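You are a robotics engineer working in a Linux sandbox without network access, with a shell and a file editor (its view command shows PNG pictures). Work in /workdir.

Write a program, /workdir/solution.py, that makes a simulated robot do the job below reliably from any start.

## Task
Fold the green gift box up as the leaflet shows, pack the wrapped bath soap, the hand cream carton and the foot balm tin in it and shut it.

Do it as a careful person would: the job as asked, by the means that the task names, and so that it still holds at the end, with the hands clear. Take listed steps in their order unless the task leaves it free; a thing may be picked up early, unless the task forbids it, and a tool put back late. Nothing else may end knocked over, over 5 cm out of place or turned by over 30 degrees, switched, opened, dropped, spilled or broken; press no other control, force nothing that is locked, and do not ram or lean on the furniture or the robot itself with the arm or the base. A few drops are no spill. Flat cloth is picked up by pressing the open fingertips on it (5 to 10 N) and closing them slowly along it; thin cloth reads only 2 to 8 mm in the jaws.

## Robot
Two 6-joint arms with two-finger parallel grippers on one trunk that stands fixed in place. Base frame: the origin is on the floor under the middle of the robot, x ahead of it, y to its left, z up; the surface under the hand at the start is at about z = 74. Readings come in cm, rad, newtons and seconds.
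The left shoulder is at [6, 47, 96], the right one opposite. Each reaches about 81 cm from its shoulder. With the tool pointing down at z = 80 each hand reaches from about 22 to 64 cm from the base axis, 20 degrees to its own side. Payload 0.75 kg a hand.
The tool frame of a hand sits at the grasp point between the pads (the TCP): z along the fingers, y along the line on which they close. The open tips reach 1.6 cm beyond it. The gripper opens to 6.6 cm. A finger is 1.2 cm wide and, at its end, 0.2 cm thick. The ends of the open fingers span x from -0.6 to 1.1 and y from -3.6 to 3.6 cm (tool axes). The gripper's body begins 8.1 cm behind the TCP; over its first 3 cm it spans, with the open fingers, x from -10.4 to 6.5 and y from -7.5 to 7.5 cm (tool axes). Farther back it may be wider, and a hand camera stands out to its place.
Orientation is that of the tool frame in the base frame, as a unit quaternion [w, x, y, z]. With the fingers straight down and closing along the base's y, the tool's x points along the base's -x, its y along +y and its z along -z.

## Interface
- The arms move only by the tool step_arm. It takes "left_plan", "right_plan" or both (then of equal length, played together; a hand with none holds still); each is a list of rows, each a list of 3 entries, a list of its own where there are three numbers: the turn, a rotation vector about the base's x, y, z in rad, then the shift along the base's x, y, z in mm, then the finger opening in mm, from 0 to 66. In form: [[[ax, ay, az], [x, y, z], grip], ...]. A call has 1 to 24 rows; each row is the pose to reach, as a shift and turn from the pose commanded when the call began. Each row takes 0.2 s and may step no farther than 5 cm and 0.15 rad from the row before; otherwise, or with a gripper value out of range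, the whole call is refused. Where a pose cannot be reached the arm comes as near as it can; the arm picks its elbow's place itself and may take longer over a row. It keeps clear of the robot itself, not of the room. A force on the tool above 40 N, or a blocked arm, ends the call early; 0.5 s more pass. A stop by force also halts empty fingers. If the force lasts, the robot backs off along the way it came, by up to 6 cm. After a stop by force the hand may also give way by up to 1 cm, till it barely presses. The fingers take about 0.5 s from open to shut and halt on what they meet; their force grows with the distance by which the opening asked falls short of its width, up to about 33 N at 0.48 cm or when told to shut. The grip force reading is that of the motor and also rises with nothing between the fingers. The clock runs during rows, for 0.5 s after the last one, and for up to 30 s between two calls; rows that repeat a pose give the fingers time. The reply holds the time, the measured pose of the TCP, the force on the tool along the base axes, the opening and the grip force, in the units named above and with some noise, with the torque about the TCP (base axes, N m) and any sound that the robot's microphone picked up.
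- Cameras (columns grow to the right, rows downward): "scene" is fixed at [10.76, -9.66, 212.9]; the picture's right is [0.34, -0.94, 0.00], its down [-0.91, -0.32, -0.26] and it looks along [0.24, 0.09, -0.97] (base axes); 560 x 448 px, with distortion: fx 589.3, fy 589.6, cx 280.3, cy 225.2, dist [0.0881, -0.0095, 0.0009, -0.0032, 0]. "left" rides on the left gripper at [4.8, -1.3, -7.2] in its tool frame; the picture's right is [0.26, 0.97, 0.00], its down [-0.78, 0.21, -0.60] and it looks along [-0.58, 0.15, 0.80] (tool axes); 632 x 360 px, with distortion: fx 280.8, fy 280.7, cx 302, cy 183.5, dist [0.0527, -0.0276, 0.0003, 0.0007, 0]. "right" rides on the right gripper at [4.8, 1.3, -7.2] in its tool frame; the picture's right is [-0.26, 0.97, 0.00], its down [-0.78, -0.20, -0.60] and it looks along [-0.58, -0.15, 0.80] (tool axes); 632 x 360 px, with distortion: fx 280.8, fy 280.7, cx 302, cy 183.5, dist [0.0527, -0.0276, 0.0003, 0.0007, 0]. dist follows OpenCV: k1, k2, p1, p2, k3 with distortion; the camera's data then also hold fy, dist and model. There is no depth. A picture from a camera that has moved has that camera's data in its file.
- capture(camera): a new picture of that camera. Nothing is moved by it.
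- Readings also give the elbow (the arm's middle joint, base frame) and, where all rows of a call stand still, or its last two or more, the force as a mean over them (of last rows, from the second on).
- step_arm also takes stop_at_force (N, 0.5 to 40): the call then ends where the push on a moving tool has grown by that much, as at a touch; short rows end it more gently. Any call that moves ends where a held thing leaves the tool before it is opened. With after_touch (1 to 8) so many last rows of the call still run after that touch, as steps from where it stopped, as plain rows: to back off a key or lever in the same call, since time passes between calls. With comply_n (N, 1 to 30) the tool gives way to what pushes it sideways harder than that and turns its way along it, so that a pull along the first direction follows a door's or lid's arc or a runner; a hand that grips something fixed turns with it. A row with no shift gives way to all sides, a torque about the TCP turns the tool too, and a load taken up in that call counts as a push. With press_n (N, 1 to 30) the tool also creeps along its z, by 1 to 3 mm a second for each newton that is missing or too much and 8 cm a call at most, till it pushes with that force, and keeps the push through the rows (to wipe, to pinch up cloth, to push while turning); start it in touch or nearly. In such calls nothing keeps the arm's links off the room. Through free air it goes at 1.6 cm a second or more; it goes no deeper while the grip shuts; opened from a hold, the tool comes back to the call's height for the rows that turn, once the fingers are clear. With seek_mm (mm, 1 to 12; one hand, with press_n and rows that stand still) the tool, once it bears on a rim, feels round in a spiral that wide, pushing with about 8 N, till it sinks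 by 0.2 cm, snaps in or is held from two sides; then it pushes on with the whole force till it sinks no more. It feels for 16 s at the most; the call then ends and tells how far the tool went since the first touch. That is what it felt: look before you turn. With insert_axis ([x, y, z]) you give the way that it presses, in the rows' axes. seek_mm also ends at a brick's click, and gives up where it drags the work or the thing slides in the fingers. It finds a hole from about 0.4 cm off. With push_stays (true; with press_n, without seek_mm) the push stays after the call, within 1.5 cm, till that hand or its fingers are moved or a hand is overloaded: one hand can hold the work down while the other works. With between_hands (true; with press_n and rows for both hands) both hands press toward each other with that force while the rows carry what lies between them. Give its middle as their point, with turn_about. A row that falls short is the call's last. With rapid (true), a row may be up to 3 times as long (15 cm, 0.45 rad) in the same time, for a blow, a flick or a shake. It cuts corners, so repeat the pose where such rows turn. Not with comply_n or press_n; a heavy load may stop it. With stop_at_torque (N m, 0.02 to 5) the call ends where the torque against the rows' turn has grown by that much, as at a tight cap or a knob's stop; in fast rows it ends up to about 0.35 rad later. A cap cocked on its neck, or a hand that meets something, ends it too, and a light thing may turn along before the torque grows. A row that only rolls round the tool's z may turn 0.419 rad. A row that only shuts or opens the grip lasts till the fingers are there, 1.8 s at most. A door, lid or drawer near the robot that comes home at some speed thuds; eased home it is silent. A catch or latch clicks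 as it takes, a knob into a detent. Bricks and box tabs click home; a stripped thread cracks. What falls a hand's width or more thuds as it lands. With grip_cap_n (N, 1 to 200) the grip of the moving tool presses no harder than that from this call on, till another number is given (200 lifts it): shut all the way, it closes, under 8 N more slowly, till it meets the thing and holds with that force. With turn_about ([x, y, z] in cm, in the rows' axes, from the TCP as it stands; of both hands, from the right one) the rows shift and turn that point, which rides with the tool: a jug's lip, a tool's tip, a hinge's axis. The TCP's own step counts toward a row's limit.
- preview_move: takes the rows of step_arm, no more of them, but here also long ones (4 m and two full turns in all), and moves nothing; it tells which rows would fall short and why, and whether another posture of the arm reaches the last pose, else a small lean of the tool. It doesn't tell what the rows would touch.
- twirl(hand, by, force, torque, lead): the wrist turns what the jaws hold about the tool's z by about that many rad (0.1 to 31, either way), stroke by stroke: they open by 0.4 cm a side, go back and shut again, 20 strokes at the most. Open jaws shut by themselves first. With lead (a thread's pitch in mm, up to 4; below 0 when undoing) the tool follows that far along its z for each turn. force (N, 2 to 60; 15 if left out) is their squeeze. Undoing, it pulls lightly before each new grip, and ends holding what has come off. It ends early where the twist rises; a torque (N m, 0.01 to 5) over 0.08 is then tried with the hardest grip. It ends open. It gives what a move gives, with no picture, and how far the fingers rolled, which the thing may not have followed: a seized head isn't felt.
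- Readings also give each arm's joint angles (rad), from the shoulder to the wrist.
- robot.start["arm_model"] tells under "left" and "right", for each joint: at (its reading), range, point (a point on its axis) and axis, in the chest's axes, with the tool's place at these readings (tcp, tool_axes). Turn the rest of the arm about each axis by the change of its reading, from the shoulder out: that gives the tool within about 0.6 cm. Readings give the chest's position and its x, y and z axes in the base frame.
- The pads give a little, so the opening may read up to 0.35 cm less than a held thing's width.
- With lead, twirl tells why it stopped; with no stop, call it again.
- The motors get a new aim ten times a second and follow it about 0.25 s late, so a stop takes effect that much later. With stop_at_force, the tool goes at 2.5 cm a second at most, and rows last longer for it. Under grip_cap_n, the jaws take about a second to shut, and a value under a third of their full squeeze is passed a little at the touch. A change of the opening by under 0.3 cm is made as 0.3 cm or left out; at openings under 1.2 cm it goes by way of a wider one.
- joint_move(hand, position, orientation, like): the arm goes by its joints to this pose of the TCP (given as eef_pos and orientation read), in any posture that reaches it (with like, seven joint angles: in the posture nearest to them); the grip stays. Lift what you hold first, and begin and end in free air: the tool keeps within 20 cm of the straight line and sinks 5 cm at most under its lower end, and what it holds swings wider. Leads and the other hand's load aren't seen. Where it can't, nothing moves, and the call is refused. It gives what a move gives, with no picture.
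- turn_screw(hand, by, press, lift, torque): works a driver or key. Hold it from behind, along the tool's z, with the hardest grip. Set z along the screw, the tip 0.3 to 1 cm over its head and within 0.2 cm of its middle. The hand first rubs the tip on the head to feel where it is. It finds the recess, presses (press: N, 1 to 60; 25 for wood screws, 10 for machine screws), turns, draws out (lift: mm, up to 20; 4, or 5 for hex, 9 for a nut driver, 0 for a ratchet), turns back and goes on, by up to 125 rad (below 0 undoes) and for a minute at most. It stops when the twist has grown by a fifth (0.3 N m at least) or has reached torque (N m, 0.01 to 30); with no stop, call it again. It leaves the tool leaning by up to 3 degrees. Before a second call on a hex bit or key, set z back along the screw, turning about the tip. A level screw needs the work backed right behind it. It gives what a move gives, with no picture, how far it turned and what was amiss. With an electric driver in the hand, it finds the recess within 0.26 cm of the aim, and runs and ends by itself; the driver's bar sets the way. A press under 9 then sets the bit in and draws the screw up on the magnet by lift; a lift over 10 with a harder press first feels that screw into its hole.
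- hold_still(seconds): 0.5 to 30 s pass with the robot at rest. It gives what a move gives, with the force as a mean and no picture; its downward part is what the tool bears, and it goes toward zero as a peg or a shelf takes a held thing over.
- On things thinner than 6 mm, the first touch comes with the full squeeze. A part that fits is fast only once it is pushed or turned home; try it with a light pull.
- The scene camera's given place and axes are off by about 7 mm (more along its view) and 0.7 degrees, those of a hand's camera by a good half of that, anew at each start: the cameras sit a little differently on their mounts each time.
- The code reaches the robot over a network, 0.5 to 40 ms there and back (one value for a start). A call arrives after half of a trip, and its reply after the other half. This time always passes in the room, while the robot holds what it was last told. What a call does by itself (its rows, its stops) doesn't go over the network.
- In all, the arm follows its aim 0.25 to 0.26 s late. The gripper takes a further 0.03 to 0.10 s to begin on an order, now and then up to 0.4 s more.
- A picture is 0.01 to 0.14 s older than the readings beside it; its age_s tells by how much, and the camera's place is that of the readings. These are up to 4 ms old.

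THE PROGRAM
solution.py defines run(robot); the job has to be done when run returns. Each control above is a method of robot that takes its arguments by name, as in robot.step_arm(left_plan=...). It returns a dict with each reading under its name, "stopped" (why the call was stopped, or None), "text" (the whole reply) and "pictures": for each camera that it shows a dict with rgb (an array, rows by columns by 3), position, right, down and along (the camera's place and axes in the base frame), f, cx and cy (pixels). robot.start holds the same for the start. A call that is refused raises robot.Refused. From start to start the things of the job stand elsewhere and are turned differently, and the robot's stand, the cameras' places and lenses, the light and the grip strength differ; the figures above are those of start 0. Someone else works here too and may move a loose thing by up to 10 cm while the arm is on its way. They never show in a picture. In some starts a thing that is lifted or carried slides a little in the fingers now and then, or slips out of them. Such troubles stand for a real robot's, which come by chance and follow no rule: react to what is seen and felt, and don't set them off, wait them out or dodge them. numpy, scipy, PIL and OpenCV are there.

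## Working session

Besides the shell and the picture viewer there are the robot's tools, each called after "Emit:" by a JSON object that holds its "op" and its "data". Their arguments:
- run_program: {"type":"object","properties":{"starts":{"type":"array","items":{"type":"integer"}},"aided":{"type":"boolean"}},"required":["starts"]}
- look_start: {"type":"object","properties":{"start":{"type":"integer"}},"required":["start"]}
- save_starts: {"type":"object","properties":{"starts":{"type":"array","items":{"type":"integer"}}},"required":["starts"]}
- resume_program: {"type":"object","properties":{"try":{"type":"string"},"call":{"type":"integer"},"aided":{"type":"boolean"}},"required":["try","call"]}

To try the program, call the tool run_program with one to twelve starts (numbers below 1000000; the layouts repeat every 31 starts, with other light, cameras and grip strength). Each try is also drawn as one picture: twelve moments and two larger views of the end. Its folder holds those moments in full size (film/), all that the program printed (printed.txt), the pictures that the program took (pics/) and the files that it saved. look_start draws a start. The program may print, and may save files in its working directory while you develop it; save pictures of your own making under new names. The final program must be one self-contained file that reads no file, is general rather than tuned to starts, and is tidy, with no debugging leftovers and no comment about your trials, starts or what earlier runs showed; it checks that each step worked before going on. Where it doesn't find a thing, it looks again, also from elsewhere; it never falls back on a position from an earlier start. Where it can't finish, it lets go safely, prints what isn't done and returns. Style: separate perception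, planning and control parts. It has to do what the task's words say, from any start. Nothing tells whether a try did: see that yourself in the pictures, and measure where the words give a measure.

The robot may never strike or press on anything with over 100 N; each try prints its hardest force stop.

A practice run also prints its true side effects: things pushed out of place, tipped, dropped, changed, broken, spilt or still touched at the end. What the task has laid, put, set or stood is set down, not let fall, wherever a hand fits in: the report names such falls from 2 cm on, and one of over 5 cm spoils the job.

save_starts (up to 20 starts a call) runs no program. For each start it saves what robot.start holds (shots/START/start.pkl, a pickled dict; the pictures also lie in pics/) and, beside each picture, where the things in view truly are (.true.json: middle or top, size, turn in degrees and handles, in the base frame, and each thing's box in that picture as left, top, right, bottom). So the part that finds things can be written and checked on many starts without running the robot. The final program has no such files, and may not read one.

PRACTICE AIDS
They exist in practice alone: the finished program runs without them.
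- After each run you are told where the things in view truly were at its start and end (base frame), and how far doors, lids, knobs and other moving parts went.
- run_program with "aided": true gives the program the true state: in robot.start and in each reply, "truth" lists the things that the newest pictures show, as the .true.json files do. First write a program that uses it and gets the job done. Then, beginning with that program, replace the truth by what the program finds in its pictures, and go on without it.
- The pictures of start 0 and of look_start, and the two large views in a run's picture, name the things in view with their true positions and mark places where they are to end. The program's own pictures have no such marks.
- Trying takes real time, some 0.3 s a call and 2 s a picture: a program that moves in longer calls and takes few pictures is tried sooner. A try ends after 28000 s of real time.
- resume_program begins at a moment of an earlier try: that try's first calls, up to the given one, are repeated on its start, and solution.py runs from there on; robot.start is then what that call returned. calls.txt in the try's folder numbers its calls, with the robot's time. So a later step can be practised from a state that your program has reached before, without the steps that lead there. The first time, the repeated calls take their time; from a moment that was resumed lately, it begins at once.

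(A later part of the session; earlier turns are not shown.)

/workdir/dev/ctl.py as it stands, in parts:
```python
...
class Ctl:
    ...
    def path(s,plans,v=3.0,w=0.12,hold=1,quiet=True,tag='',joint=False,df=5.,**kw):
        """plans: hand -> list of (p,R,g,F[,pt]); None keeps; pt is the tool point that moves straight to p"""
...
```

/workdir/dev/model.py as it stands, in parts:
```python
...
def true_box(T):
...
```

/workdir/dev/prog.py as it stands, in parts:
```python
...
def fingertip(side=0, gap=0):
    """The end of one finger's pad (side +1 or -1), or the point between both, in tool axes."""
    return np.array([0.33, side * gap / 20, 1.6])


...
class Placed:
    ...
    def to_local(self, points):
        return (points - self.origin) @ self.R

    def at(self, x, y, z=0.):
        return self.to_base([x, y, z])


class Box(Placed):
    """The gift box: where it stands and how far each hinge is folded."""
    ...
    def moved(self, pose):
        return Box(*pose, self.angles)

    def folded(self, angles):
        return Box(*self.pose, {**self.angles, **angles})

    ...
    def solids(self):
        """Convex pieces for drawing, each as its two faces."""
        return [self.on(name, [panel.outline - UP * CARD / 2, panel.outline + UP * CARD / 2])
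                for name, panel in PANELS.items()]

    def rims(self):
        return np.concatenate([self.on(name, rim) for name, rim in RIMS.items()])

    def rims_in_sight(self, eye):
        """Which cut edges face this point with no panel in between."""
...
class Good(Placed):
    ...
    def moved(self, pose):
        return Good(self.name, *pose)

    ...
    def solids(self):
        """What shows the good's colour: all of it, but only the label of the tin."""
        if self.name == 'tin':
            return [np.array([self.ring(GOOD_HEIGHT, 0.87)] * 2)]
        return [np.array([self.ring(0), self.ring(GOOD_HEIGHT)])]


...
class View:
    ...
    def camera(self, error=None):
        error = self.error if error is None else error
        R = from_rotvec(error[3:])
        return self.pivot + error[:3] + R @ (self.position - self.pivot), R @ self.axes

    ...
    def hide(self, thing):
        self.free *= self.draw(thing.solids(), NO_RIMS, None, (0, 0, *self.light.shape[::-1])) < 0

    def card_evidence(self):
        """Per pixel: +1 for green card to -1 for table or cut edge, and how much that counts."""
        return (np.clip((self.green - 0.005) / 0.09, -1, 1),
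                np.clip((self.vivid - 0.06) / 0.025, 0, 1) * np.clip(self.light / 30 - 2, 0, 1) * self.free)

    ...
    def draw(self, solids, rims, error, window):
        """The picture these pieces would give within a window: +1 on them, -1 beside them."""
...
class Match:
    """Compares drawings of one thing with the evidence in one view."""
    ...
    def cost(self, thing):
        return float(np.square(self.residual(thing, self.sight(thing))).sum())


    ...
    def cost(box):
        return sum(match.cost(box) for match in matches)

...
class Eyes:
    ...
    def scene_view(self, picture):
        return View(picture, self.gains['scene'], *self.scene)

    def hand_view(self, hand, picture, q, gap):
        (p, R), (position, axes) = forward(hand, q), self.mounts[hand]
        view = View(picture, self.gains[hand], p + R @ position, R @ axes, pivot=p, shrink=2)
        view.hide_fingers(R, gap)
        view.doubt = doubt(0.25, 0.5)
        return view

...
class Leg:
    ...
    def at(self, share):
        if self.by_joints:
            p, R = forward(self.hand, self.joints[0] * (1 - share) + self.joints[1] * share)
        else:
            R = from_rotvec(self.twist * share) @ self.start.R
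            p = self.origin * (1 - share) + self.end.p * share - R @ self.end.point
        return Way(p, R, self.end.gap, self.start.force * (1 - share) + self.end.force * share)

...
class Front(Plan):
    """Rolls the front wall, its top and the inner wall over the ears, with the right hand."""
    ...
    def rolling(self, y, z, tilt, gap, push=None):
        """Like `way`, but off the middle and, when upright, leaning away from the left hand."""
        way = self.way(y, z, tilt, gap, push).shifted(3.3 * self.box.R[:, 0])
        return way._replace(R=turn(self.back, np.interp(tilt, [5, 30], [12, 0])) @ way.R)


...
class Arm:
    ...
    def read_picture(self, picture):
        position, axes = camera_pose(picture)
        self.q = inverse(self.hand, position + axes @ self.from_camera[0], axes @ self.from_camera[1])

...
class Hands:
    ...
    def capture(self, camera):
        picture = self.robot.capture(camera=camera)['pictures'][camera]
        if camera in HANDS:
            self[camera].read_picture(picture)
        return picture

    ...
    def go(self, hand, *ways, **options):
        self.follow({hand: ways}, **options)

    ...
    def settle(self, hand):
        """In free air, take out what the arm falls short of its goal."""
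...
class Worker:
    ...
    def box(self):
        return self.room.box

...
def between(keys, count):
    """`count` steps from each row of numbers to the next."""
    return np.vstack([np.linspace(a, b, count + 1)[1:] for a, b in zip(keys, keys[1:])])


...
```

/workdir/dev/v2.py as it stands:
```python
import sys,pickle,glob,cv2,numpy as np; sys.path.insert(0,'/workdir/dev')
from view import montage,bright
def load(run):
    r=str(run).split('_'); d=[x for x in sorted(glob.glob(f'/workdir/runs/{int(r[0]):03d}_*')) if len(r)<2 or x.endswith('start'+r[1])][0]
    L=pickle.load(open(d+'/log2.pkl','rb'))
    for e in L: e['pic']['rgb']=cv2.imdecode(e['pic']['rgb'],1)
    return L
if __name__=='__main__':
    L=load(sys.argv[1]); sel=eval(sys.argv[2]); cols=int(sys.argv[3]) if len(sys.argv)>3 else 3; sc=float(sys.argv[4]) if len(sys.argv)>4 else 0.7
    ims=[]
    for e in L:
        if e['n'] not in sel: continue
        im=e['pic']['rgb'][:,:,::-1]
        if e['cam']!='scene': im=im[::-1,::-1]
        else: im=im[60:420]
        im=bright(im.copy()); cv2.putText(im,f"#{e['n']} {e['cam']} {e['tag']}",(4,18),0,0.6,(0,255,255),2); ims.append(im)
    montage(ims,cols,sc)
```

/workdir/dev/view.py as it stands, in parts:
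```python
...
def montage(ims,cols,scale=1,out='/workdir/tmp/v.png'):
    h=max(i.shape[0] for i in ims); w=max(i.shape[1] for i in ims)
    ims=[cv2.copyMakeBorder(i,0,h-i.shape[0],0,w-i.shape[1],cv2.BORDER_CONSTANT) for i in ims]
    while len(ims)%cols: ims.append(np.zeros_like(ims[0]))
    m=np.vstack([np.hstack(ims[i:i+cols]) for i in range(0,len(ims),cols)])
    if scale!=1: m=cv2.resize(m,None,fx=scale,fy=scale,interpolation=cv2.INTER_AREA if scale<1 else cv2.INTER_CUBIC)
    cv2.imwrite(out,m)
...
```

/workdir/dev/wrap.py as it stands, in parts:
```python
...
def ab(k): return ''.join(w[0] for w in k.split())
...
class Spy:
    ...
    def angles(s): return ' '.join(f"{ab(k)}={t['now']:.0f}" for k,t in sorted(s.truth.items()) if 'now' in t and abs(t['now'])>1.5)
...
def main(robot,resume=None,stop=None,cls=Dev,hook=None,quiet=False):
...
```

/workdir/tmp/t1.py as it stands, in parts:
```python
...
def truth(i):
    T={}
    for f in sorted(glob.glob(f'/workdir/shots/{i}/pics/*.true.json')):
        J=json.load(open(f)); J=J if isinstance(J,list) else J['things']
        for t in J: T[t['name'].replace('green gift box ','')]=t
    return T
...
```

View /workdir/tmp/v.png

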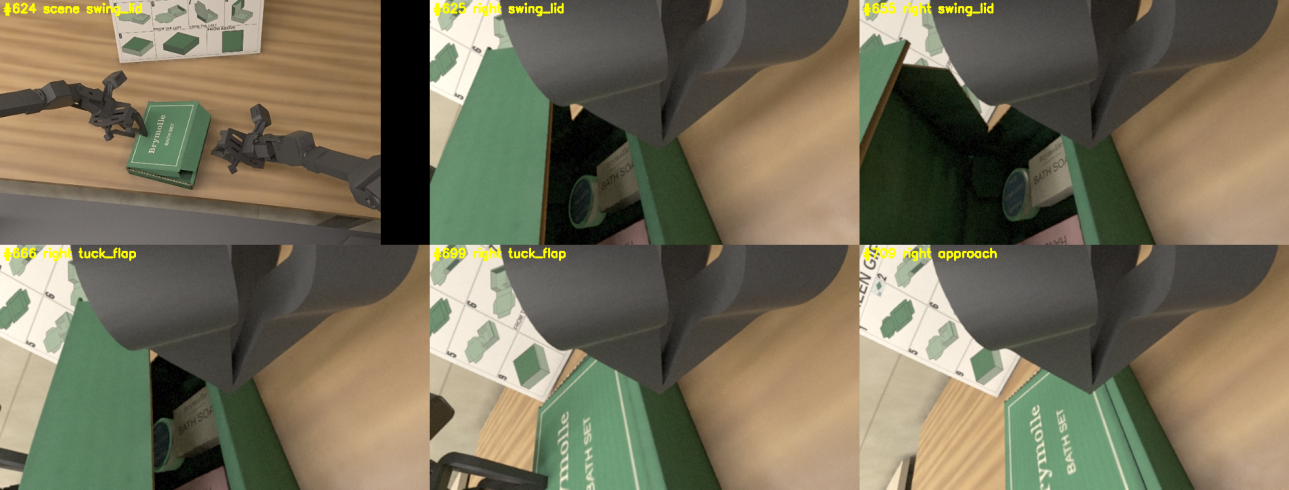

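```bash
cd /workdir; cat > dev/ov.py <<'E'
"""overlay tools on logged looks"""
import sys,pickle; sys.path.insert(0,'/workdir/dev')
import prog,model
from prog import *
from v2 import load
from view import montage,bright
np.set_printoptions(precision=1,suppress=True,linewidth=200)
def tbox(e):
    b=model.true_box(e['truth']); return Box(*b.c[:2],np.degrees(b.a),{k:v for k,v in b.ang.items() if k!='floor'})
def view(e):
    eyes,room,arms=pickle.loads(e['state'])
    if e['cam']=='scene': v=eyes.scene_view(e['pic'])
    else:
        a=arms[e['cam']]; a.read_picture(e['pic']); v=eyes.hand_view(e['cam'],e['pic'],a.q+a.offsets,a.gap)
    v.hide(room.leaflet); v.room=room; return v
def panel(v,box,flip=False):
    ev,w=v.card_evidence(); H,W=ev.shape
    d=v.draw(box.solids(),box.rims()[box.rims_in_sight(v.camera()[0])],None,(0,0,W,H))
    im=np.dstack([128+100*ev*w]*3); m=(d-ev)*w
    im[...,2]+=np.clip(m,0,2)*60; im[...,0]+=np.clip(-m,0,2)*60
    im=np.clip(im,0,255).astype(np.uint8)
    if W<400: im=cv2.resize(im,None,fx=2,fy=2)[::-1,::-1].copy(); d=cv2.resize(d,None,fx=2,fy=2)[::-1,::-1]
    im[cv2.Canny((d>0).astype(np.uint8)*255,50,100)>0]=(0,255,255)
    return im if W<400 else im[60:420]
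E
cat > tmp/a.py <<'E'
import sys; sys.path.insert(0,'/workdir/dev')
from ov import *
L={e['n']:e for e in load('91_5')}
ims=[]
for n in (708,709):
    e=L[n]; v=view(e); T=tbox(e); b=e['box']
    T=T.moved(b.pose)
    m=Match(v,v.card_evidence(),b,40)
    print(n,[round(m.cost(T.folded({'lid':l}))) for l in range(70,100,3)],[round(m.cost(b.folded({'lid':l}))) for l in range(70,100,3)])
    print({k:(round(b.angles[k]),round(T.angles[k])) for k in b.angles})
    ims+=[panel(v,T),panel(v,b)]
montage(ims,2,1)
E
python3 tmp/a.py
```

```text
708 [2338, 2090, 1858, 1714, 1596, 1619, 1835, 2083, 2083, 2136] [1577, 1332, 1156, 994, 1028, 1028, 1028, 1028, 1028, 1028]
{'floor': (0, 0), 'front wall': (90, 90), 'wall top': (83, 86), 'inner wall': (97, 94), 'back wall': (90, 88), 'lid': (82, 94), 'lid flap': (80, 86), 'left side': (85, 91), 'left lid wing': (91, 89), 'left front ear': (90, 90), 'left back ear': (88, 112), 'right side': (82, 91), 'right lid wing': (89, 90), 'right front ear': (90, 90), 'right back ear': (88, 90)}
709 [178, 157, 139, 124, 116, 127, 136, 136, 135, 141] [160, 119, 117, 123, 140, 140, 142, 142, 144, 144]
{'floor': (0, 0), 'front wall': (90, 90), 'wall top': (83, 86), 'inner wall': (97, 94), 'back wall': (90, 88), 'lid': (82, 94), 'lid flap': (80, 86), 'left side': (85, 91), 'left lid wing': (91, 89), 'left front ear': (90, 90), 'left back ear': (88, 112), 'right side': (82, 91), 'right lid wing': (89, 90), 'right front ear': (90, 90), 'right back ear': (88, 90)}
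```

View /workdir/tmp/v.png

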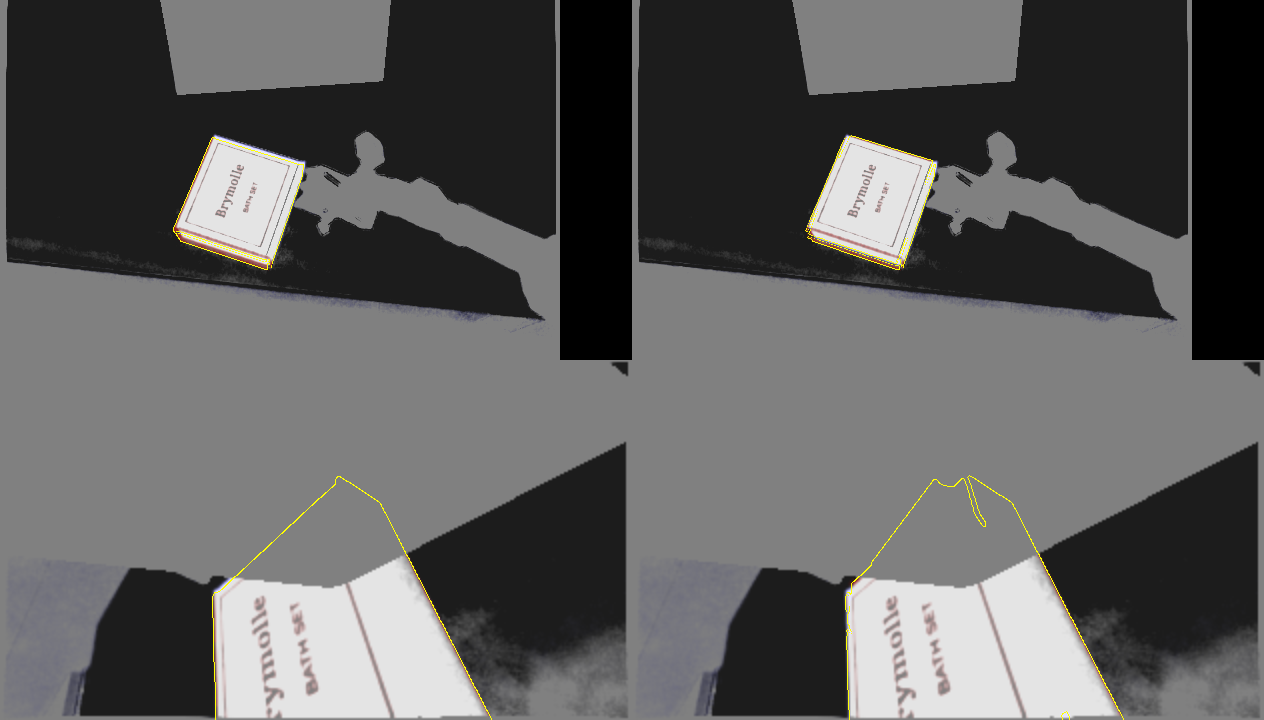

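```bash
cd /workdir; cat > dev/lg.sh <<'E'
#!/bin/bash
# lg.sh RUN START from to
d=$(ls -d /workdir/runs/$(printf %03d $1)_*start$2)
awk -v a="== $3 " -v b="== ${4:-99} " 'index($0,a)==1{p=1} index($0,b)==1{p=0} p' $d/log.txt | grep -v "${5:- goods }" | sed -e 's/ trim\[[^]]*\][0-9.]*//g' -e 's/ *\[ */[/g' -e 's/  */ /g' -e 's/(the readings are.*//' -e 's/the force on the tool passed its limit/force/' | cut -c1-150
E
chmod +x dev/lg.sh; dev/lg.sh 91 12 2 3; dev/lg.sh 91 12 8;
```

```text
== 2 #31 raise the first side[35s] 
 plan Bend ('left side', 'left', -1, 0) 2.9 
 #35 approach l[43.5 11.3 26.6] e[0.1 0. -0.5] ls=1/0 lbe=4/0 lfe=1/-0 w0.001
 #45 bend l[43.7 11.3 26.7] e[0.2 0. -0.5] ls=10/12 lbe=5/0 lfe=3/-0 w0.001
 !53['stopped in row 7 (left hand): force at 40 N 
Trying again: a move was stopped: stopped in row 7 (left hand): force at 40 N 
 #57 persist[44.2 11.5 26.7] e[0.2 -0.1 -0.6] ls=11/12 lbe=3/0 lfe=5/-0 w0.000
 plan Bend ('left side', 'left', -1, 0) 2.5 
 #61 approach l[44.2 11.5 26.7] e[0.2 -0.1 -0.5] ls=11/12 lbe=3/0 lfe=3/-0 w0.001
 #71 bend l[44.4 11.7 26.9] e[0.1 -0. -0.5] ls=28/29 lbe=2/0 lfe=2/-0 w0.001
 #81 bend l[44.5 11.8 26.9] e[0.1 -0. -0.5] ls=47/47 lbe=1/0 lfe=1/-0 w0.001
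 #93 bend l[44.5 11.8 26.9] e[0.2 0. -0.4] ls=76/79 lbe=-1/-4 lfe=11/-4 w0.001
 #106 bend l[44.5 11.7 26.8] e[0.2 -0.1 -0.5] ls=86/86 lbe=-22/-23 lfe=-22/-23 w0.001
== 8 #298 roll the front wall over the ears[254s] lbe=89 lfe=90 ls=87 rbe=88 rfe=89 rs=85
 plan Front () 3.5 
 plan Pin ('left', (0, 11.5, 0.28), 30, 0, 270) 13.3 8.4
 #322 approach l[39. 0.1 -10.3] e[0. 0. -0.4] w0.000
 #331 approach r[39. 0.1 -10.4] e[0. 0. -0.5] fw=2/0 wt=1/0 iw=-1/-0 w0.007
 #354 approach r[38.9 0. -10.7] e[0. 0. -0.4] fw=38/33 wt=29/34 iw=4/6 w0.008
Trying again: the inner wall did not come down.
 #367 persist[39.1 -0.1 -10. ] e[0.1 -0. -0.4] fw=54/52 wt=63/53 iw=44/60 w0.000
 plan Front () 3.6 
 plan Pin ('left', (0, 11.5, 0.28), 30, 0, 270) 13.2 8.4
 #371 approach l[39. -0.1 -9.9] e[0. -0. -0.3] w0.004
 #380 approach r[39.1 -0.3 -10.1] e[0.1 0. -0.3] fw=54/52 wt=68/53 iw=45/60 w0.006
 plan Seat ((-6.3, 0, 1),) 3.4 
 #392 approach l[39.2 0.1 -8.7] e[0.1 -0.1 -0.6] w0.002
 !399['heard: click, click']
 !400['stopped in row 2 (right hand): force at 40 N 
Trying again: a move was stopped: stopped in row 2 (right hand): force at 40 N 
 #408 persist[39.2 0.2 -10. ] e[-0. 0. -0.7] fw=90/90 wt=39/87 iw=93/93 w0.000
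 plan Front () 3.1 
 plan Pin ('left', (0, 11.5, 0.28), 30, 0, 270) 13.3 8.4
 #412 approach l[39.2 0.2 -9.7] e[-0. 0. -0.5] w0.000
 #421 approach r[39.3 0.1 -9.9] e[0. 0. -0.6] fw=90/90 wt=43/87 iw=87/93 w0.020
 plan Seat ((-6.3, 0, 1),) 3.6 
 #435 approach l[39.5 0.1 -9.5] e[0. 0. -0.6] w0.002
 #450 approach l[39.5 0.1 -9.7] e[0. -0. -0.6] w0.002
 #467 approach l[39.8 0.1 -10.6] e[0. -0. -0.4] w0.003
Trying again: the tabs did not click.
 #490 persist[39.5 0.2 -10.6] e[-0.1 -0. -0.8] fw=90/90 wt=30/87 iw=96/92 w0.000
 plan Front () 2.9 
 plan Pin ('left', (0, 11.5, 0.28), 30, 0, 270) 13.0 8.4
 #494 approach l[39.5 0.2 -10.4] e[-0.1 -0. -0.7] w0.000
 #503 approach r[39.8 -0.1 -10.4] e[-0. -0. -0.5] fw=90/90 wt=38/87 iw=95/92 w0.009
 plan Seat ((-6.3, 0, 1),) 4.1 
 #515 approach l[40.2 0.2 -9.7] e[0.1 0. -0.5] w0.002
 #532 approach l[40.3 0.1 -9.5] e[0.1 -0.1 -0.5] w0.002
 #549 approach l[40.3 0.2 -9.7] e[0.1 0. -0.4] w0.003
Trying again: the tabs did not click.
 #574 persist[40.1 0.2 -10. ] e[-0. 0. -0.7] fw=91/90 wt=34/87 iw=97/92 w0.000
 plan Front () 2.1 
 plan Pin ('left', (0, 11.5, 0.28), 30, 0, 270) 12.8 8.4
 #578 approach l[40.1 0.2 -9.9] e[-0. 0. -0.5] w0.000
 #587 approach r[40.2 0.1 -10. ] e[-0. 0. -0.6] fw=90/90 wt=33/87 iw=96/92 w0.005
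 plan Seat ((-6.3, 0, 1),) 4.4 
 #601 approach l[40.8 0.3 -9.1] e[0.1 -0. -0.4] w0.002
 #618 approach l[40.9 0.4 -9.3] e[0.1 -0. -0.5] w0.003
 !627['stopped in row 2 (right hand): force at 40 N 
Trying again: a move was stopped: stopped in row 2 (right hand): force at 40 N 
 #635 persist[41.1 0.6 -10.2] e[-0. -0. -0.6] fw=93/90 wt=9/87 iw=114/92 w0.000
 move Carry ('left side', 'left', 1, 0, 0)[41.1 0.6 -10.2] ->[39.5 0. -10. ]
 #639 approach l[41. 0.6 -10.4] e[-0.1 0. -0.8] w0.001
 #646 move_box l[39.8 0. -10.3] e[-0.1 0. -0.7] w0.001
 plan Front () 2.7 
 plan Pin ('left', (0, 11.5, 0.28), 30, 0, 270) 12.8 8.4
 #650 approach l[39.9 0. -10. ] e[-0. 0. -0.4] w0.000
 #659 approach r[39.9 -0.1 -10.1] e[0. 0. -0.5] fw=90/90 wt=9/87 iw=113/92 w0.009
 plan Seat ((-6.3, 0, 1),) 4.2 
 #673 approach l[40. -0.1 -9.3] e[-0.1 -0. -0.6] w0.002
 #690 approach l[40.1 -0.1 -9.3] e[-0. -0. -0.5] w0.002
 !701['stopped in row 2 (right hand): force at 40 N 
FAILED Setback('a move was stopped: stopped in row 2 (right hand): force at 40 N 
travel err[0.4 0.5 0.7][-0. 0.1 -0.1]
#701[567s] fw=90 iw=92 lbe=88 lfe=90 ls=89 rbe=87 rfe=90 rs=89 wt=89
```

```bash
cd /workdir; dev/lg.sh 91 26 3 4; dev/lg.sh 91 26 8 9; dev/lg.sh 91 26 12 13;  dev/lg.sh 91 26 16
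```

```text
== 3 #85 raise the second side[89s] lbe=-8 lfe=-8 ls=83
 plan Bend ('right side', 'left', 1, 0) 3.1 
 #90 approach l[42.5 16.6 -2.6] e[0.9 -0.7 -0.5] rs=-2/0 rbe=2/0 rfe=-1/0 w0.001
 !98['stopped in row 10 (left hand): force at 44 N 
Trying again: a move was stopped: stopped in row 10 (left hand): force at 44 N 
 #102 persist[42.4 16.7 -2.8] e[1. -0.7 -0.5] rs=39/11 rbe=-1/0 rfe=2/0 w0.001
 plan Bend ('right side', 'left', 1, 0) 3.4 
 #106 approach l[42.3 16.7 -2.8] e[0.9 -0.7 -0.4] rs=12/11 rbe=3/0 rfe=-1/0 w0.002
 #117 bend l[42. 16.9 -3.4] e[1. -0.7 -0.4] rs=30/28 rbe=7/0 rfe=2/0 w0.000
 #128 bend l[41.3 17.3 -4.4] e[0.9 -0.6 -0.5] rs=49/50 rbe=3/0 rfe=1/0 w0.000
 #139 bend l[41. 17.6 -5.6] e[0.9 -0.6 -0.4] rs=78/78 rbe=-4/-4 rfe=-4/-4 w0.001
 #151 bend l[39.9 18.6 -7.1] e[0.9 -0.6 -0.4] rs=84/85 rbe=-18/-18 rfe=-17/-18 w0.001
== 8 #270 roll the front wall over the ears[242s] lbe=88 lfe=89 ls=83 rbe=88 rfe=89 rs=85
 plan Front () 2.0 
 plan Pin ('left', (0, 11.5, 0.28), 30, 0, 270) 13.5 8.4
 #294 approach l[40. 0.3 -8.9] e[0.8 -0.5 -0.4] w0.000
 #303 approach r[40. 0.2 -9. ] e[0.7 -0.6 -0.5] fw=2/0 wt=2/0 iw=-2/0 w0.001
 #326 approach r[40. 0.3 -9.2] e[0.9 -0.5 -0. ] fw=13/28 wt=60/36 iw=-6/4 w0.050
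 plan Seat ((-6.3, 0, 1),) 4.2 
 #338 approach l[39.5 0.4 -10.3] e[0.3 -0.4 -1.6] w0.022
 !344['stopped in row 6 (right hand): force at 42 N 
Trying again: a move was stopped: stopped in row 6 (right hand): force at 42 N 
 #352 persist[40.3 1.4 -8.9] e[0.9 -0.6 -0.1] fw=73/66 wt=5/63 iw=5/3 w0.036
 move Carry ('left side', 'left', -1, 0, 0)[40.3 1.4 -8.9] ->[39.5 0. -10. ]
 #356 approach l[40.3 1.4 -9.1] e[0.9 -0.6 -0.4] w0.020
 #365 move_box l[39.3 0.4 -8.4] e[1.5 -0.7 0.8] w0.011
 plan Front () 2.5 
 plan Pin ('left', (0, 11.5, 0.28), 30, 0, 270) 13.8 8.4
 #369 approach l[39.3 0.5 -8. ] e[1.5 -0.6 1.2] w0.023
 #376 approach r[39.2 0.3 -8.5] e[1.4 -0.6 0.9] fw=67/65 wt=30/63 iw=43/3 w0.009
 !381['stopped in row 12 (right hand): force at 40 N 
Trying again: a move was stopped: stopped in row 12 (right hand): force at 40 N 
 #388 persist[39. 0.4 -8.9] e[1.1 -0.6 0.3] fw=67/66 wt=32/63 iw=43/5 w0.005
 plan Front () 2.9 
 plan Pin ('left', (0, 11.5, 0.28), 30, 0, 270) 13.9 8.4
 #392 approach l[39. 0.4 -8.9] e[1.1 -0.6 0.3] w0.005
 #401 approach r[39. 0.4 -8.8] e[1.1 -0.6 0.3] fw=67/66 wt=32/63 iw=43/5 w0.007
 !407['stopped in row 12 (right hand): force at 40 N 
Trying again: a move was stopped: stopped in row 12 (right hand): force at 40 N 
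 #414 persist[39.3 1.2 -7.6] e[1. -0.6 -0. ] fw=67/66 wt=44/63 iw=50/14 w0.000
 plan Front () 1.4 
 plan Pin ('left', (0, 11.5, 0.28), 30, 0, 270) 13.4 8.4
 #418 approach l[39.3 1.2 -7.5] e[1. -0.6 0.1] w0.000
 #426 approach r[39.2 1.2 -7.5] e[0.9 -0.6 0.1] fw=67/66 wt=41/63 iw=51/14 w0.000
 plan Seat ((-6.3, 0, 1),) 3.4 
 #440 approach l[39.1 1.7 -8. ] e[0.5 -0.5 -1.2] w0.002
 !446['heard: click, click']
 #452 latch_front r[39.1 1.7 -7.9] e[0.5 -0.5 -1.1] w0.006
== 12 #593 raise the back wall and the lid[524s] fw=90 iw=99 lbe=87 lfe=90 llw=90 ls=89 lf=75 rbe=87 rfe=90 rlw=92 rs=89 wt=80
 plan LidLift (1, -45) 3.3 
 plan Pin ('right', (0, -1, 0.28), 30, 0, 180) 7.8 3.1
 #597 approach r[37.2 3. -9.7] e[0.5 -0.5 -1.1] w0.000
Trying again: the finger did not come down on the box.
 #607 persist[37.1 3.3 -10. ] e[0.5 -0.5 -1.1] w0.000
 plan LidLift (1, -45) 3.7 
 plan Pin ('right', (0, -1, 0.28), 30, 0, 180) 7.7 3.1
 #611 approach r[37.1 3.3 -9.9] e[0.5 -0.5 -1.1] w0.000
Trying again: the finger did not come down on the box.
 #620 persist[36.9 3.2 -10.1] e[0.6 -0.5 -1.2] w0.001
 plan LidLift (1, -45) 3.8 
 plan Pin ('right', (0, -1, 0.28), 30, 0, 180) 7.5 3.1
 #624 approach r[36.9 3.2 -10.2] e[0.6 -0.5 -1.2] w0.009
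 #633 approach l[37. 3.4 -10. ] e[0.6 -0.5 -1.1] bw=2/0 l=-2/-0 w0.000
 plan LidPush (1,) 14.2 
 #644 approach l[37. 4.1 -10. ] e[0.7 0.1 -1.7] bw=12/21 l=11/-1 w0.006
== 16 #711 shut the lid[591s] bw=21 fw=90 iw=99 lbe=87 lfe=90 llw=90 ls=89 lf=70 rbe=87 rfe=90 rlw=92 rs=89 wt=80
 plan Tuck (1,) 6.6 
 #715 approach r[36.9 3.7 -9.8] e[0.6 -0.4 -1.4] bw=21/21 l=-4/-1 w0.000
 plan LidPush (1,) 14.1 
 #722 approach l[36.9 3.8 -9.6] e[0.5 -0.3 -1.2] bw=24/21 l=-5/-1 w0.000
 #729 swing_lid r[36.8 3.7 -9.4] e[0.5 -0.4 -1.1] l=51/57 lf=56/70 w0.051
 #739 tuck_flap r[37. 3.9 -10.3] e[0.3 -0.5 -2.4] l=76/84 lf=55/51 w0.001
Trying again: the flap did not go in.
 #746 persist[37.4 5.1 -8.5] e[0.9 1.4 -0.9] bw=72/51 l=105/49 lf=11/60 w0.115
 plan Tuck (1,) 7.0 
 #749 approach r[37. 3.4 -8.2] e[0.5 -0.3 -0.5] bw=72/51 l=23/49 w0.007
 plan LidPush (1,) 13.8 
 #758 approach l[37. 3.3 -8.4] e[0.5 -0.4 -0.7] bw=70/51 l=25/49 w0.007
 #764 swing_lid r[38.1 2.9 -12.8] e[0.6 -0.1 -0.9] l=46/58 lf=59/61 w0.056
 #775 tuck_flap r[38.4 2.1 -13.9] e[0.5 -0.1 -0.9] l=81/93 lf=79/87 w0.002
Trying again: the flap did not go in.
 #782 persist[38.3 1.9 -13.4] e[0.4 -0.3 -0.4] bw=88/88 l=84/93 lf=80/87 w0.002
 plan Tuck (1,) 6.1 
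 #785 approach r[38.3 1.9 -13.5] e[0.4 -0.3 -0.5] bw=87/88 l=94/93 w0.003
 #790 shut[38.3 1.8 -13.4] e[0.4 -0.4 -0.4] bw=87/88 l=87/94 w0.004
DONE travel err[0.4 0.6 0.8][-0.1 0.1 -0.1]
#790[666s] bw=88 fw=90 iw=90 lbe=100 lfe=90 llw=90 ls=91 l=94 lf=86 rbe=90 rfe=91 rlw=88 rs=90 wt=89
```

```bash
cd /workdir; cat > solution.py <<'E'
import sys; sys.path.insert(0,'/workdir/dev')
from wrap import *
def hook(job):
    H=job.hands; plan=Front(job.box); arm=H['right']; S=H.robot
    def show(tag):
        H.capture('scene'); S.pics[-1]['tag']=tag; H.capture('left'); S.pics[-1]['tag']=tag; b=job.box; T=S.tbox()
        print(f"#{S.n} {tag} out{b.to_local(arm.at(fingertip(-1,arm.gap)))} in{b.to_local(arm.at(fingertip(1,arm.gap)))} g{arm.gap:.0f} F{np.array(S.last['right_wrist_force']).round()} T{T.pose}",*[f"{ab(k)}={S.truth[k]['now']:.0f}" for k in ('front wall','wall top','inner wall','left front ear','right front ear')])
    H.go('right', plan.rolling(-21.5, 7, 48, 20), plan.rolling(-20.5, 2.6, 56, 20),
                 plan.rolling(-18.5, 2.1, 56, 20), *[plan.rolling(-18.5, 2.1, 56, gap) for gap in (29, 38, 48)])
    H.settle('right'); show('start')
    keys = [(-18.5, 2.1, 56, 48, 0, 0), (-14.5, 2.1, 56, 48, 2, 0), (-11.6, 3.1, 56, 48, 5, -2),
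                (-9.1, 4.3, 52, 52, 9, 0), (-9.1, 3.9, 30, 48, 7, 4), (-9.05, 3.4, 15, 41, 4, 9),
                (-9, 2.7, 5, 27, 4, 6), (-9, 2.3, -5, 12, 4, 2)]
    for a,b in zip(keys,keys[1:]):
        H.go('right', *[plan.rolling(*key[:4], key[4:]) for key in between([a,b], 6)], grip_cap_n=200,hold=0); show(str(b[:4]))
def run(robot): main(robot,resume=(91,326,26),hook=hook)
E
```

```text
(no output)
```

Emit:
{"op": "resume_program", "data": {"try": "091_start26", "call": 326, "aided": true}}

```text
start 26: the program ran to its end; ended at 581 s after 29 calls; force stops 1, the hardest at 44 N; side effects: gb box front is still touched; gb box inner is still touched; gb box back is still touched; picture: runs/092_start26/film.png
truly, at the start (base frame, cm): green gift box middle [43.5, 16.5, 74.1], turned 0.0 degrees; wrapped bath soap middle [48.9, -17.0, 75.1], turned -152.0 degrees; green gift box inside top [43.5, 16.7, 74.3], turned 0.0 degrees; hand cream carton middle [35.0, -32.4, 75.1], turned 73.0 degrees; foot balm tin middle [38.2, -21.6, 75.1], turned 2.0 degrees; green gift box left front ear middle [31.2, 5.3, 74.1], turned to -0.0 degrees (shut 90.0, open 0.0); green gift box left side middle [31.2, 16.6, 74.1], turned to 0.0 degrees (shut 90.0, open 0.0); green gift box front wall middle [43.5, 5.2, 74.1], turned to -0.0 degrees (shut 90.0, open 0.0); green gift box wall top middle [43.4, 2.2, 74.1], turned to -0.0 degrees (shut 90.0, open 0.0); green gift box inner wall middle [43.4, -0.8, 74.1], turned to -0.0 degrees (shut 90.0, open 0.0); green gift box left back ear middle [31.3, 27.9, 74.1], turned to 0.0 degrees (shut 90.0, open 0.0); green gift box back wall middle [43.6, 27.8, 74.1], turned to -0.0 degrees (shut 90.0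, open 0.0); green gift box right front ear middle [55.8, 5.1, 74.1], turned to -0.0 degrees (shut 90.0, open 0.0); green gift box right side middle [55.9, 16.4, 74.1], turned to 0.0 degrees (shut 90.0, open 0.0); green gift box right back ear middle [55.9, 27.7, 74.1], turned to 0.0 degrees (shut 90.0, open 0.0); green gift box left lid wing middle [32.5, 39.1, 74.1], turned to 0.0 degrees (shut 90.0, open 0.0)
truly, at the end (base frame, cm): green gift box middle [39.4, 0.9, 74.2], turned -9.0 degrees; wrapped bath soap middle [45.0, -37.3, 75.1], turned 180.0 degrees; green gift box inside top [39.4, 1.1, 74.3], turned -9.0 degrees; hand cream carton middle [31.1, -41.8, 75.1], turned 0.0 degrees; foot balm tin middle [58.9, -37.4, 75.1], turned -98.0 degrees; green gift box back wall middle [41.0, 12.1, 74.1], turned to 0.1 degrees (shut 90.0, open 0.0); green gift box inner wall middle [38.2, -6.8, 77.1], turned to 105.5 degrees (shut 90.0, open 0.0); green gift box front wall middle [38.1, -7.7, 76.9], turned to 89.6 degrees (shut 90.0, open 0.0); green gift box wall top middle [38.1, -7.4, 79.6], turned to 68.4 degrees (shut 90.0, open 0.0); green gift box right front ear middle [44.9, -8.4, 76.9], turned to 89.6 degrees (shut 90.0, open 0.0); green gift box right back ear middle [47.3, 8.2, 76.9], turned to 87.9 degrees (shut 90.0, open 0.0); green gift box left back ear middle [33.9, 10.2, 76.9], turned to 88.0 degrees (shut 90.0, open 0.0); green gift box lid middle [42.6, 22.8, 74.2], turned to 0.0 degrees (shut 90.0, open 0.0); green gift box right side middle [49.0, -0.5, 76.8], turned to 88.2 degrees (shut 90.0, open 0.0); green gift box right lid wing middle [53.8, 21.4, 74.2], turned to 0.1 degrees (shut 90.0, open 0.0); green gift box left lid wing middle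 [31.6, 24.8, 74.2], turned to 0.1 degrees (shut 90.0, open 0.0)
truly, parts that move: green gift box left front ear turns from 90 (shut) to 0 (open) degrees: -0 at the start, -21.6 to 160.2 on the way, 93.5 at the end; green gift box left side turns from 90 (shut) to 0 (open) degrees: 0 at the start, 0 to 143.6 on the way, 87.5 at the end; green gift box front wall turns from 90 (shut) to 0 (open) degrees: -0 at the start, -0.1 to 91.2 on the way, 89.6 at the end; green gift box wall top turns from 90 (shut) to 0 (open) degrees: -0 at the start, -0.1 to 70.6 on the way, 68.4 at the end; green gift box inner wall turns from 90 (shut) to 0 (open) degrees: -0 at the start, -0.1 to 110.3 on the way, 105.5 at the end; green gift box left back ear turns from 90 (shut) to 0 (open) degrees: 0 at the start, -21.6 to 158.3 on the way, 88 at the end; green gift box back wall turns from 90 (shut) to 0 (open) degrees: -0 at the start, -0.9 to 6.5 on the way, 0.1 at the end; green gift box right front ear turns from 90 (shut) to 0 (open) degrees: -0 at the start, -36.4 to 159 on the way, 89.6 at the end
#332 start out[  3.5 -18.5   2.3] in[  3.5 -15.8   6.3] g48 F[-0. -0. -3.] T[39.1  0.8 -9.2] fw=28 wt=36 iw=4 lfe=89 rfe=89
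#335 (-14.5, 2.1, 56, 48) out[  3.3 -14.6   2.3] in[  3.3 -11.9   6.2] g48 F[-3. -5.  3.] T[39.1  0.8 -9.1] fw=51 wt=42 iw=6 lfe=89 rfe=89
#338 (-11.6, 3.1, 56, 48) out[  3.4 -11.1   4. ] in[ 3.4 -8.6  8.1] g48 F[ 0. -3. -2.] T[39.1  0.8 -9.1] fw=73 wt=48 iw=6 lfe=89 rfe=89
#341 (-9.1, 4.3, 52, 52) out[ 2.8 -8.5  5. ] in[ 2.8 -5.4  9.1] g52 F[-0. -4. -3.] T[39.1  0.8 -9.1] fw=90 wt=41 iw=6 lfe=94 rfe=92
#344 (-9.1, 3.9, 30, 48) out[ 2.7 -8.7  4.2] in[ 2.7 -4.6  6.6] g48 F[-3. -6.  4.] T[39.1  0.8 -9.2] fw=91 wt=63 iw=12 lfe=94 rfe=102
#347 (-9.05, 3.4, 15, 41) out[ 2.6 -8.9  3.2] in[ 2.7 -4.9  4.3] g41 F[-1. -2.  4.] T[39.1  0.8 -9.2] fw=90 wt=63 iw=58 lfe=94 rfe=93
#351 (-9, 2.7, 5, 27) out[ 2.4 -8.6  2.4] in[ 2.5 -5.8  2.7] g28 F[ 2. -3. -1.] T[39.3  0.9 -8.7] fw=88 wt=69 iw=82 lfe=94 rfe=89
#355 (-9, 2.3, -5, 12) out[ 2.5 -8.6  2.5] in[ 2.5 -7.3  2.4] g13 F[-1. -5.  1.] T[39.4  0.9 -8.5] fw=90 wt=68 iw=106 lfe=94 rfe=90
#355 [17s] fw=90 iw=106 lbe=88 lfe=94 ls=88 rbe=88 rfe=90 rs=88 wt=68
```

```bash
cd /workdir; python3 dev/v2.py 91_26 "[326,337,338,352,375,376]" 3 0.68; python3 - <<'E'
import sys; sys.path.insert(0,'/workdir/dev')
from ov import *
for e in load('91_26'):
    if 320<e['n']<356: print(e['n'],e['cam'],[round(e['truth'][k]['now']) for k in ('front wall','wall top','inner wall')], [e['truth'][k]['n'] for k in ('front wall','wall top','inner wall')],round(pickle.loads(e['state'])[2]['right'].gap,1))
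E
sed -n '326,346p' runs/091_start26/calls.txt | cut -c1-150
```

```text
325 scene [28, 36, 4] [325, 325, 325] 48.2
326 right [28, 36, 4] [326, 326, 326] 48.2
337 scene [106, 101, 2] [337, 337, 337] 7.9
338 left [106, 101, 2] [338, 338, 338] 7.9
352 scene [66, 63, 3] [352, 352, 352] 65.5
353 scene [66, 63, 3] [353, 353, 353] 65.5
355 scene [66, 63, 3] [355, 355, 355] 65.5
326 559.6 s capture
327 564.1 s step_arm
328 565.0 s step_arm
329 570.4 s step_arm
330 574.7 s step_arm
331 576.2 s step_arm
332 577.8 s step_arm
333 579.7 s step_arm
334 580.6 s step_arm
335 586.0 s step_arm
336 586.7 s step_arm
337 586.7 s capture
338 586.8 s capture
339 588.2 s step_arm
340 589.2 s step_arm
341 590.7 s step_arm
342 592.4 s step_arm
343 593.8 s step_arm
344 595.5 s step_arm
345 596.4 s step_arm
346 597.7 s step_arm
```

View /workdir/tmp/v.png

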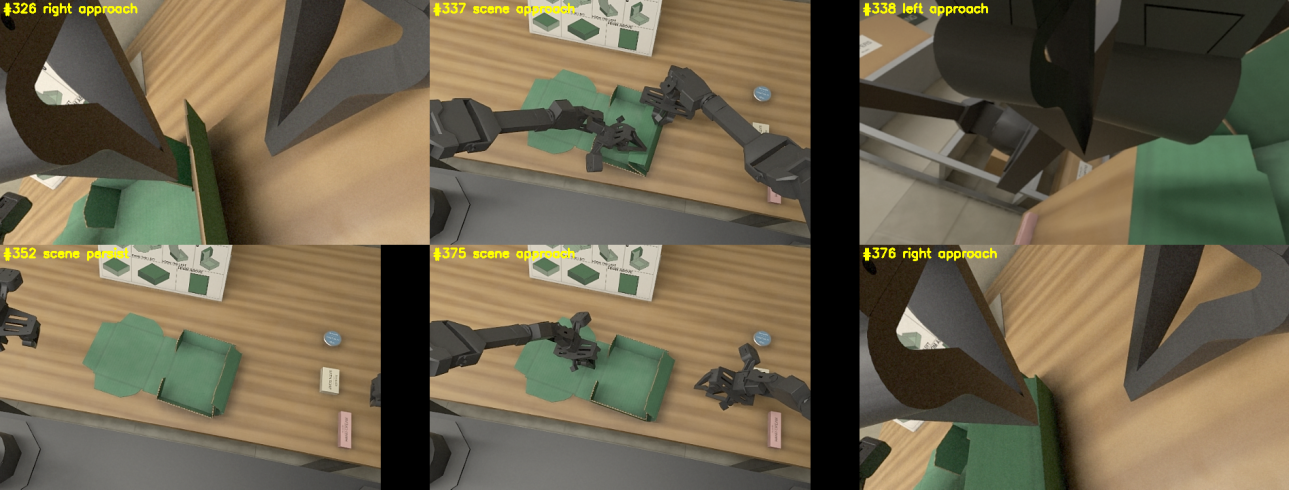

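```bash
cd /workdir; cat > solution.py <<'E'
import sys; sys.path.insert(0,'/workdir/dev')
from wrap import *
def hook(job):
    H=job.hands; plan=Front(job.box); arm=H['right']; S=H.robot
    def show(tag):
        H.capture('scene'); S.pics[-1]['tag']=tag; H.capture('left'); S.pics[-1]['tag']=tag; b=job.box; T=S.tbox()
        print(f"#{S.n} {tag} out{b.to_local(arm.at(fingertip(-1,arm.gap)))} in{b.to_local(arm.at(fingertip(1,arm.gap)))} g{arm.gap:.0f} F{np.array(S.last['right_wrist_force']).round()} T{T.pose}",*[f"{ab(k)}={S.truth[k]['now']:.0f}" for k in ('front wall','wall top','inner wall','left front ear','right front ear')])
    H.go('right', plan.rolling(-21.5, 7, 48, 20), plan.rolling(-20.5, 2.6, 56, 20),
                 plan.rolling(-18.5, 2.1, 56, 20), *[plan.rolling(-18.5, 2.1, 56, gap) for gap in (29, 38, 48)])
    H.settle('right'); show('start')
    keys = [(-18.5,2.1,56,48,0,0),(-14.8,2.5,56,52,2,0),(-11.6,3.1,56,56,3,1),(-10.0,3.2,40,50,3,4),(-9.2,3.2,17,42,3,6),(-9,2.6,3,28,3,5),(-9,2.3,-5,12,4,2)]
    for a,b in zip(keys,keys[1:]):
        H.go('right', *[plan.rolling(*key[:4], key[4:]) for key in between([a,b], 6)], grip_cap_n=200,hold=0); show(str(b[:4]))
def run(robot): main(robot,resume=(91,326,26),hook=hook)
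E
```

```text
(no output)
```

Emit:
{"op": "resume_program", "data": {"try": "091_start26", "call": 326, "aided": true}}

```text
start 26: the program ran to its end; ended at 576 s after 23 calls; force stops 0; side effects: gb box front is still touched; gb box inner is still touched; gb box back is still touched; picture: runs/093_start26/film.png
truly, at the start (base frame, cm): green gift box middle [43.5, 16.5, 74.1], turned 0.0 degrees; wrapped bath soap middle [48.9, -17.0, 75.1], turned -152.0 degrees; green gift box inside top [43.5, 16.7, 74.3], turned 0.0 degrees; hand cream carton middle [35.0, -32.4, 75.1], turned 73.0 degrees; foot balm tin middle [38.2, -21.6, 75.1], turned 2.0 degrees; green gift box left front ear middle [31.2, 5.3, 74.1], turned to -0.0 degrees (shut 90.0, open 0.0); green gift box left side middle [31.2, 16.6, 74.1], turned to 0.0 degrees (shut 90.0, open 0.0); green gift box front wall middle [43.5, 5.2, 74.1], turned to -0.0 degrees (shut 90.0, open 0.0); green gift box wall top middle [43.4, 2.2, 74.1], turned to -0.0 degrees (shut 90.0, open 0.0); green gift box inner wall middle [43.4, -0.8, 74.1], turned to -0.0 degrees (shut 90.0, open 0.0); green gift box left back ear middle [31.3, 27.9, 74.1], turned to 0.0 degrees (shut 90.0, open 0.0); green gift box back wall middle [43.6, 27.8, 74.1], turned to -0.0 degrees (shut 90.0, open 0.0); green gift box right front ear middle [55.8, 5.1, 74.1], turned to -0.0 degrees (shut 90.0, open 0.0); green gift box right side middle [55.9, 16.4, 74.1], turned to 0.0 degrees (shut 90.0, open 0.0); green gift box right back ear middle [55.9, 27.7, 74.1], turned to 0.0 degrees (shut 90.0, open 0.0); green gift box left lid wing middle [32.5, 39.1, 74.1], turned to 0.0 degrees (shut 90.0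, open 0.0)
truly, at the end (base frame, cm): green gift box middle [39.1, 0.8, 74.2], turned -9.0 degrees; wrapped bath soap middle [45.0, -37.3, 75.1], turned 180.0 degrees; green gift box inside top [39.1, 0.9, 74.4], turned -9.0 degrees; hand cream carton middle [31.1, -41.8, 75.1], turned 0.0 degrees; foot balm tin middle [58.9, -37.4, 75.1], turned -98.0 degrees; green gift box back wall middle [40.9, 12.0, 74.1], turned to 0.6 degrees (shut 90.0, open 0.0); green gift box inner wall middle [38.0, -6.1, 77.1], turned to 60.9 degrees (shut 90.0, open 0.0); green gift box wall top middle [37.8, -7.4, 79.6], turned to 97.3 degrees (shut 90.0, open 0.0); green gift box front wall middle [37.7, -7.7, 77.0], turned to 90.0 degrees (shut 90.0, open 0.0); green gift box right back ear middle [47.1, 8.1, 76.8], turned to 87.9 degrees (shut 90.0, open 0.0); green gift box left back ear middle [33.8, 10.2, 76.8], turned to 88.1 degrees (shut 90.0, open 0.0); green gift box right side middle [48.6, -0.7, 76.9], turned to 90.2 degrees (shut 90.0, open 0.0); green gift box lid middle [42.6, 22.6, 74.2], turned to 0.2 degrees (shut 90.0, open 0.0); green gift box right lid wing middle [53.8, 21.2, 74.2], turned to 0.1 degrees (shut 90.0, open 0.0); green gift box left lid wing middle [31.6, 24.8, 74.2], turned to 0.1 degrees (shut 90.0, open 0.0); green gift box left side middle [29.6, 2.3, 76.9], turned to 90.2 degrees (shut 90.0, open 0.0)
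truly, parts that move: green gift box left front ear turns from 90 (shut) to 0 (open) degrees: -0 at the start, -0 to 88.9 on the way, 88.9 at the end; green gift box left side turns from 90 (shut) to 0 (open) degrees: 0 at the start, 0 to 90.2 on the way, 90.2 at the end; green gift box front wall turns from 90 (shut) to 0 (open) degrees: -0 at the start, -0 to 90.5 on the way, 90 at the end; green gift box wall top turns from 90 (shut) to 0 (open) degrees: -0 at the start, -0 to 97.8 on the way, 97.3 at the end; green gift box inner wall turns from 90 (shut) to 0 (open) degrees: -0 at the start, -0 to 60.9 on the way, 60.9 at the end; green gift box left back ear turns from 90 (shut) to 0 (open) degrees: 0 at the start, 0 to 88.1 on the way, 88.1 at the end; green gift box back wall turns from 90 (shut) to 0 (open) degrees: -0 at the start, -0 to 1.9 on the way, 0.6 at the end; green gift box right front ear turns from 90 (shut) to 0 (open) degrees: -0 at the start, -0 to 94.6 on the way, 90.3 at the end
#330 start out[  3.2 -18.6   2. ] in[  3.2 -15.9   6. ] g48 F[ 3.  0. -4.] T[39.1  0.8 -9.2] fw=28 wt=36 iw=4 lfe=89 rfe=89
#333 (-14.8, 2.5, 56, 52) out[  3.2 -14.8   2.5] in[  3.3 -12.    6.7] g51 F[-2. -5.  2.] T[39.1  0.8 -9.1] fw=49 wt=42 iw=5 lfe=89 rfe=89
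#336 (-11.6, 3.1, 56, 56) out[  3.3 -11.7   2.9] in[ 3.4 -8.6  7.6] g57 F[-2. -4.  2.] T[39.1  0.8 -9.2] fw=73 wt=50 iw=6 lfe=89 rfe=89
#339 (-10.0, 3.2, 40, 50) out[  3.2 -10.1   3.2] in[ 3.3 -6.2  6.5] g51 F[-2. -3.  5.] T[39.1  0.8 -9.2] fw=90 wt=61 iw=9 lfe=89 rfe=95
#342 (-9.2, 3.2, 17, 42) out[ 3.1 -8.9  3. ] in[ 3.3 -4.9  4.3] g42 F[-2. -3.  6.] T[39.1  0.8 -9.2] fw=90 wt=76 iw=40 lfe=89 rfe=94
#346 (-9, 2.6, 3, 28) out[ 3.  -8.7  2.4] in[ 3.  -6.   2.6] g27 F[5. 1. 8.] T[39.1  0.8 -9.2] fw=90 wt=98 iw=51 lfe=89 rfe=91
#349 (-9, 2.3, -5, 12) out[ 3.  -8.7  2.7] in[ 3.  -6.6  2.6] g20 F[-2. -4.  4.] T[39.1  0.8 -9.1] fw=90 wt=97 iw=61 lfe=89 rfe=90
#349 [12s] fw=90 iw=61 lbe=88 lfe=89 ls=83 rbe=88 rfe=90 rs=90 wt=97
```

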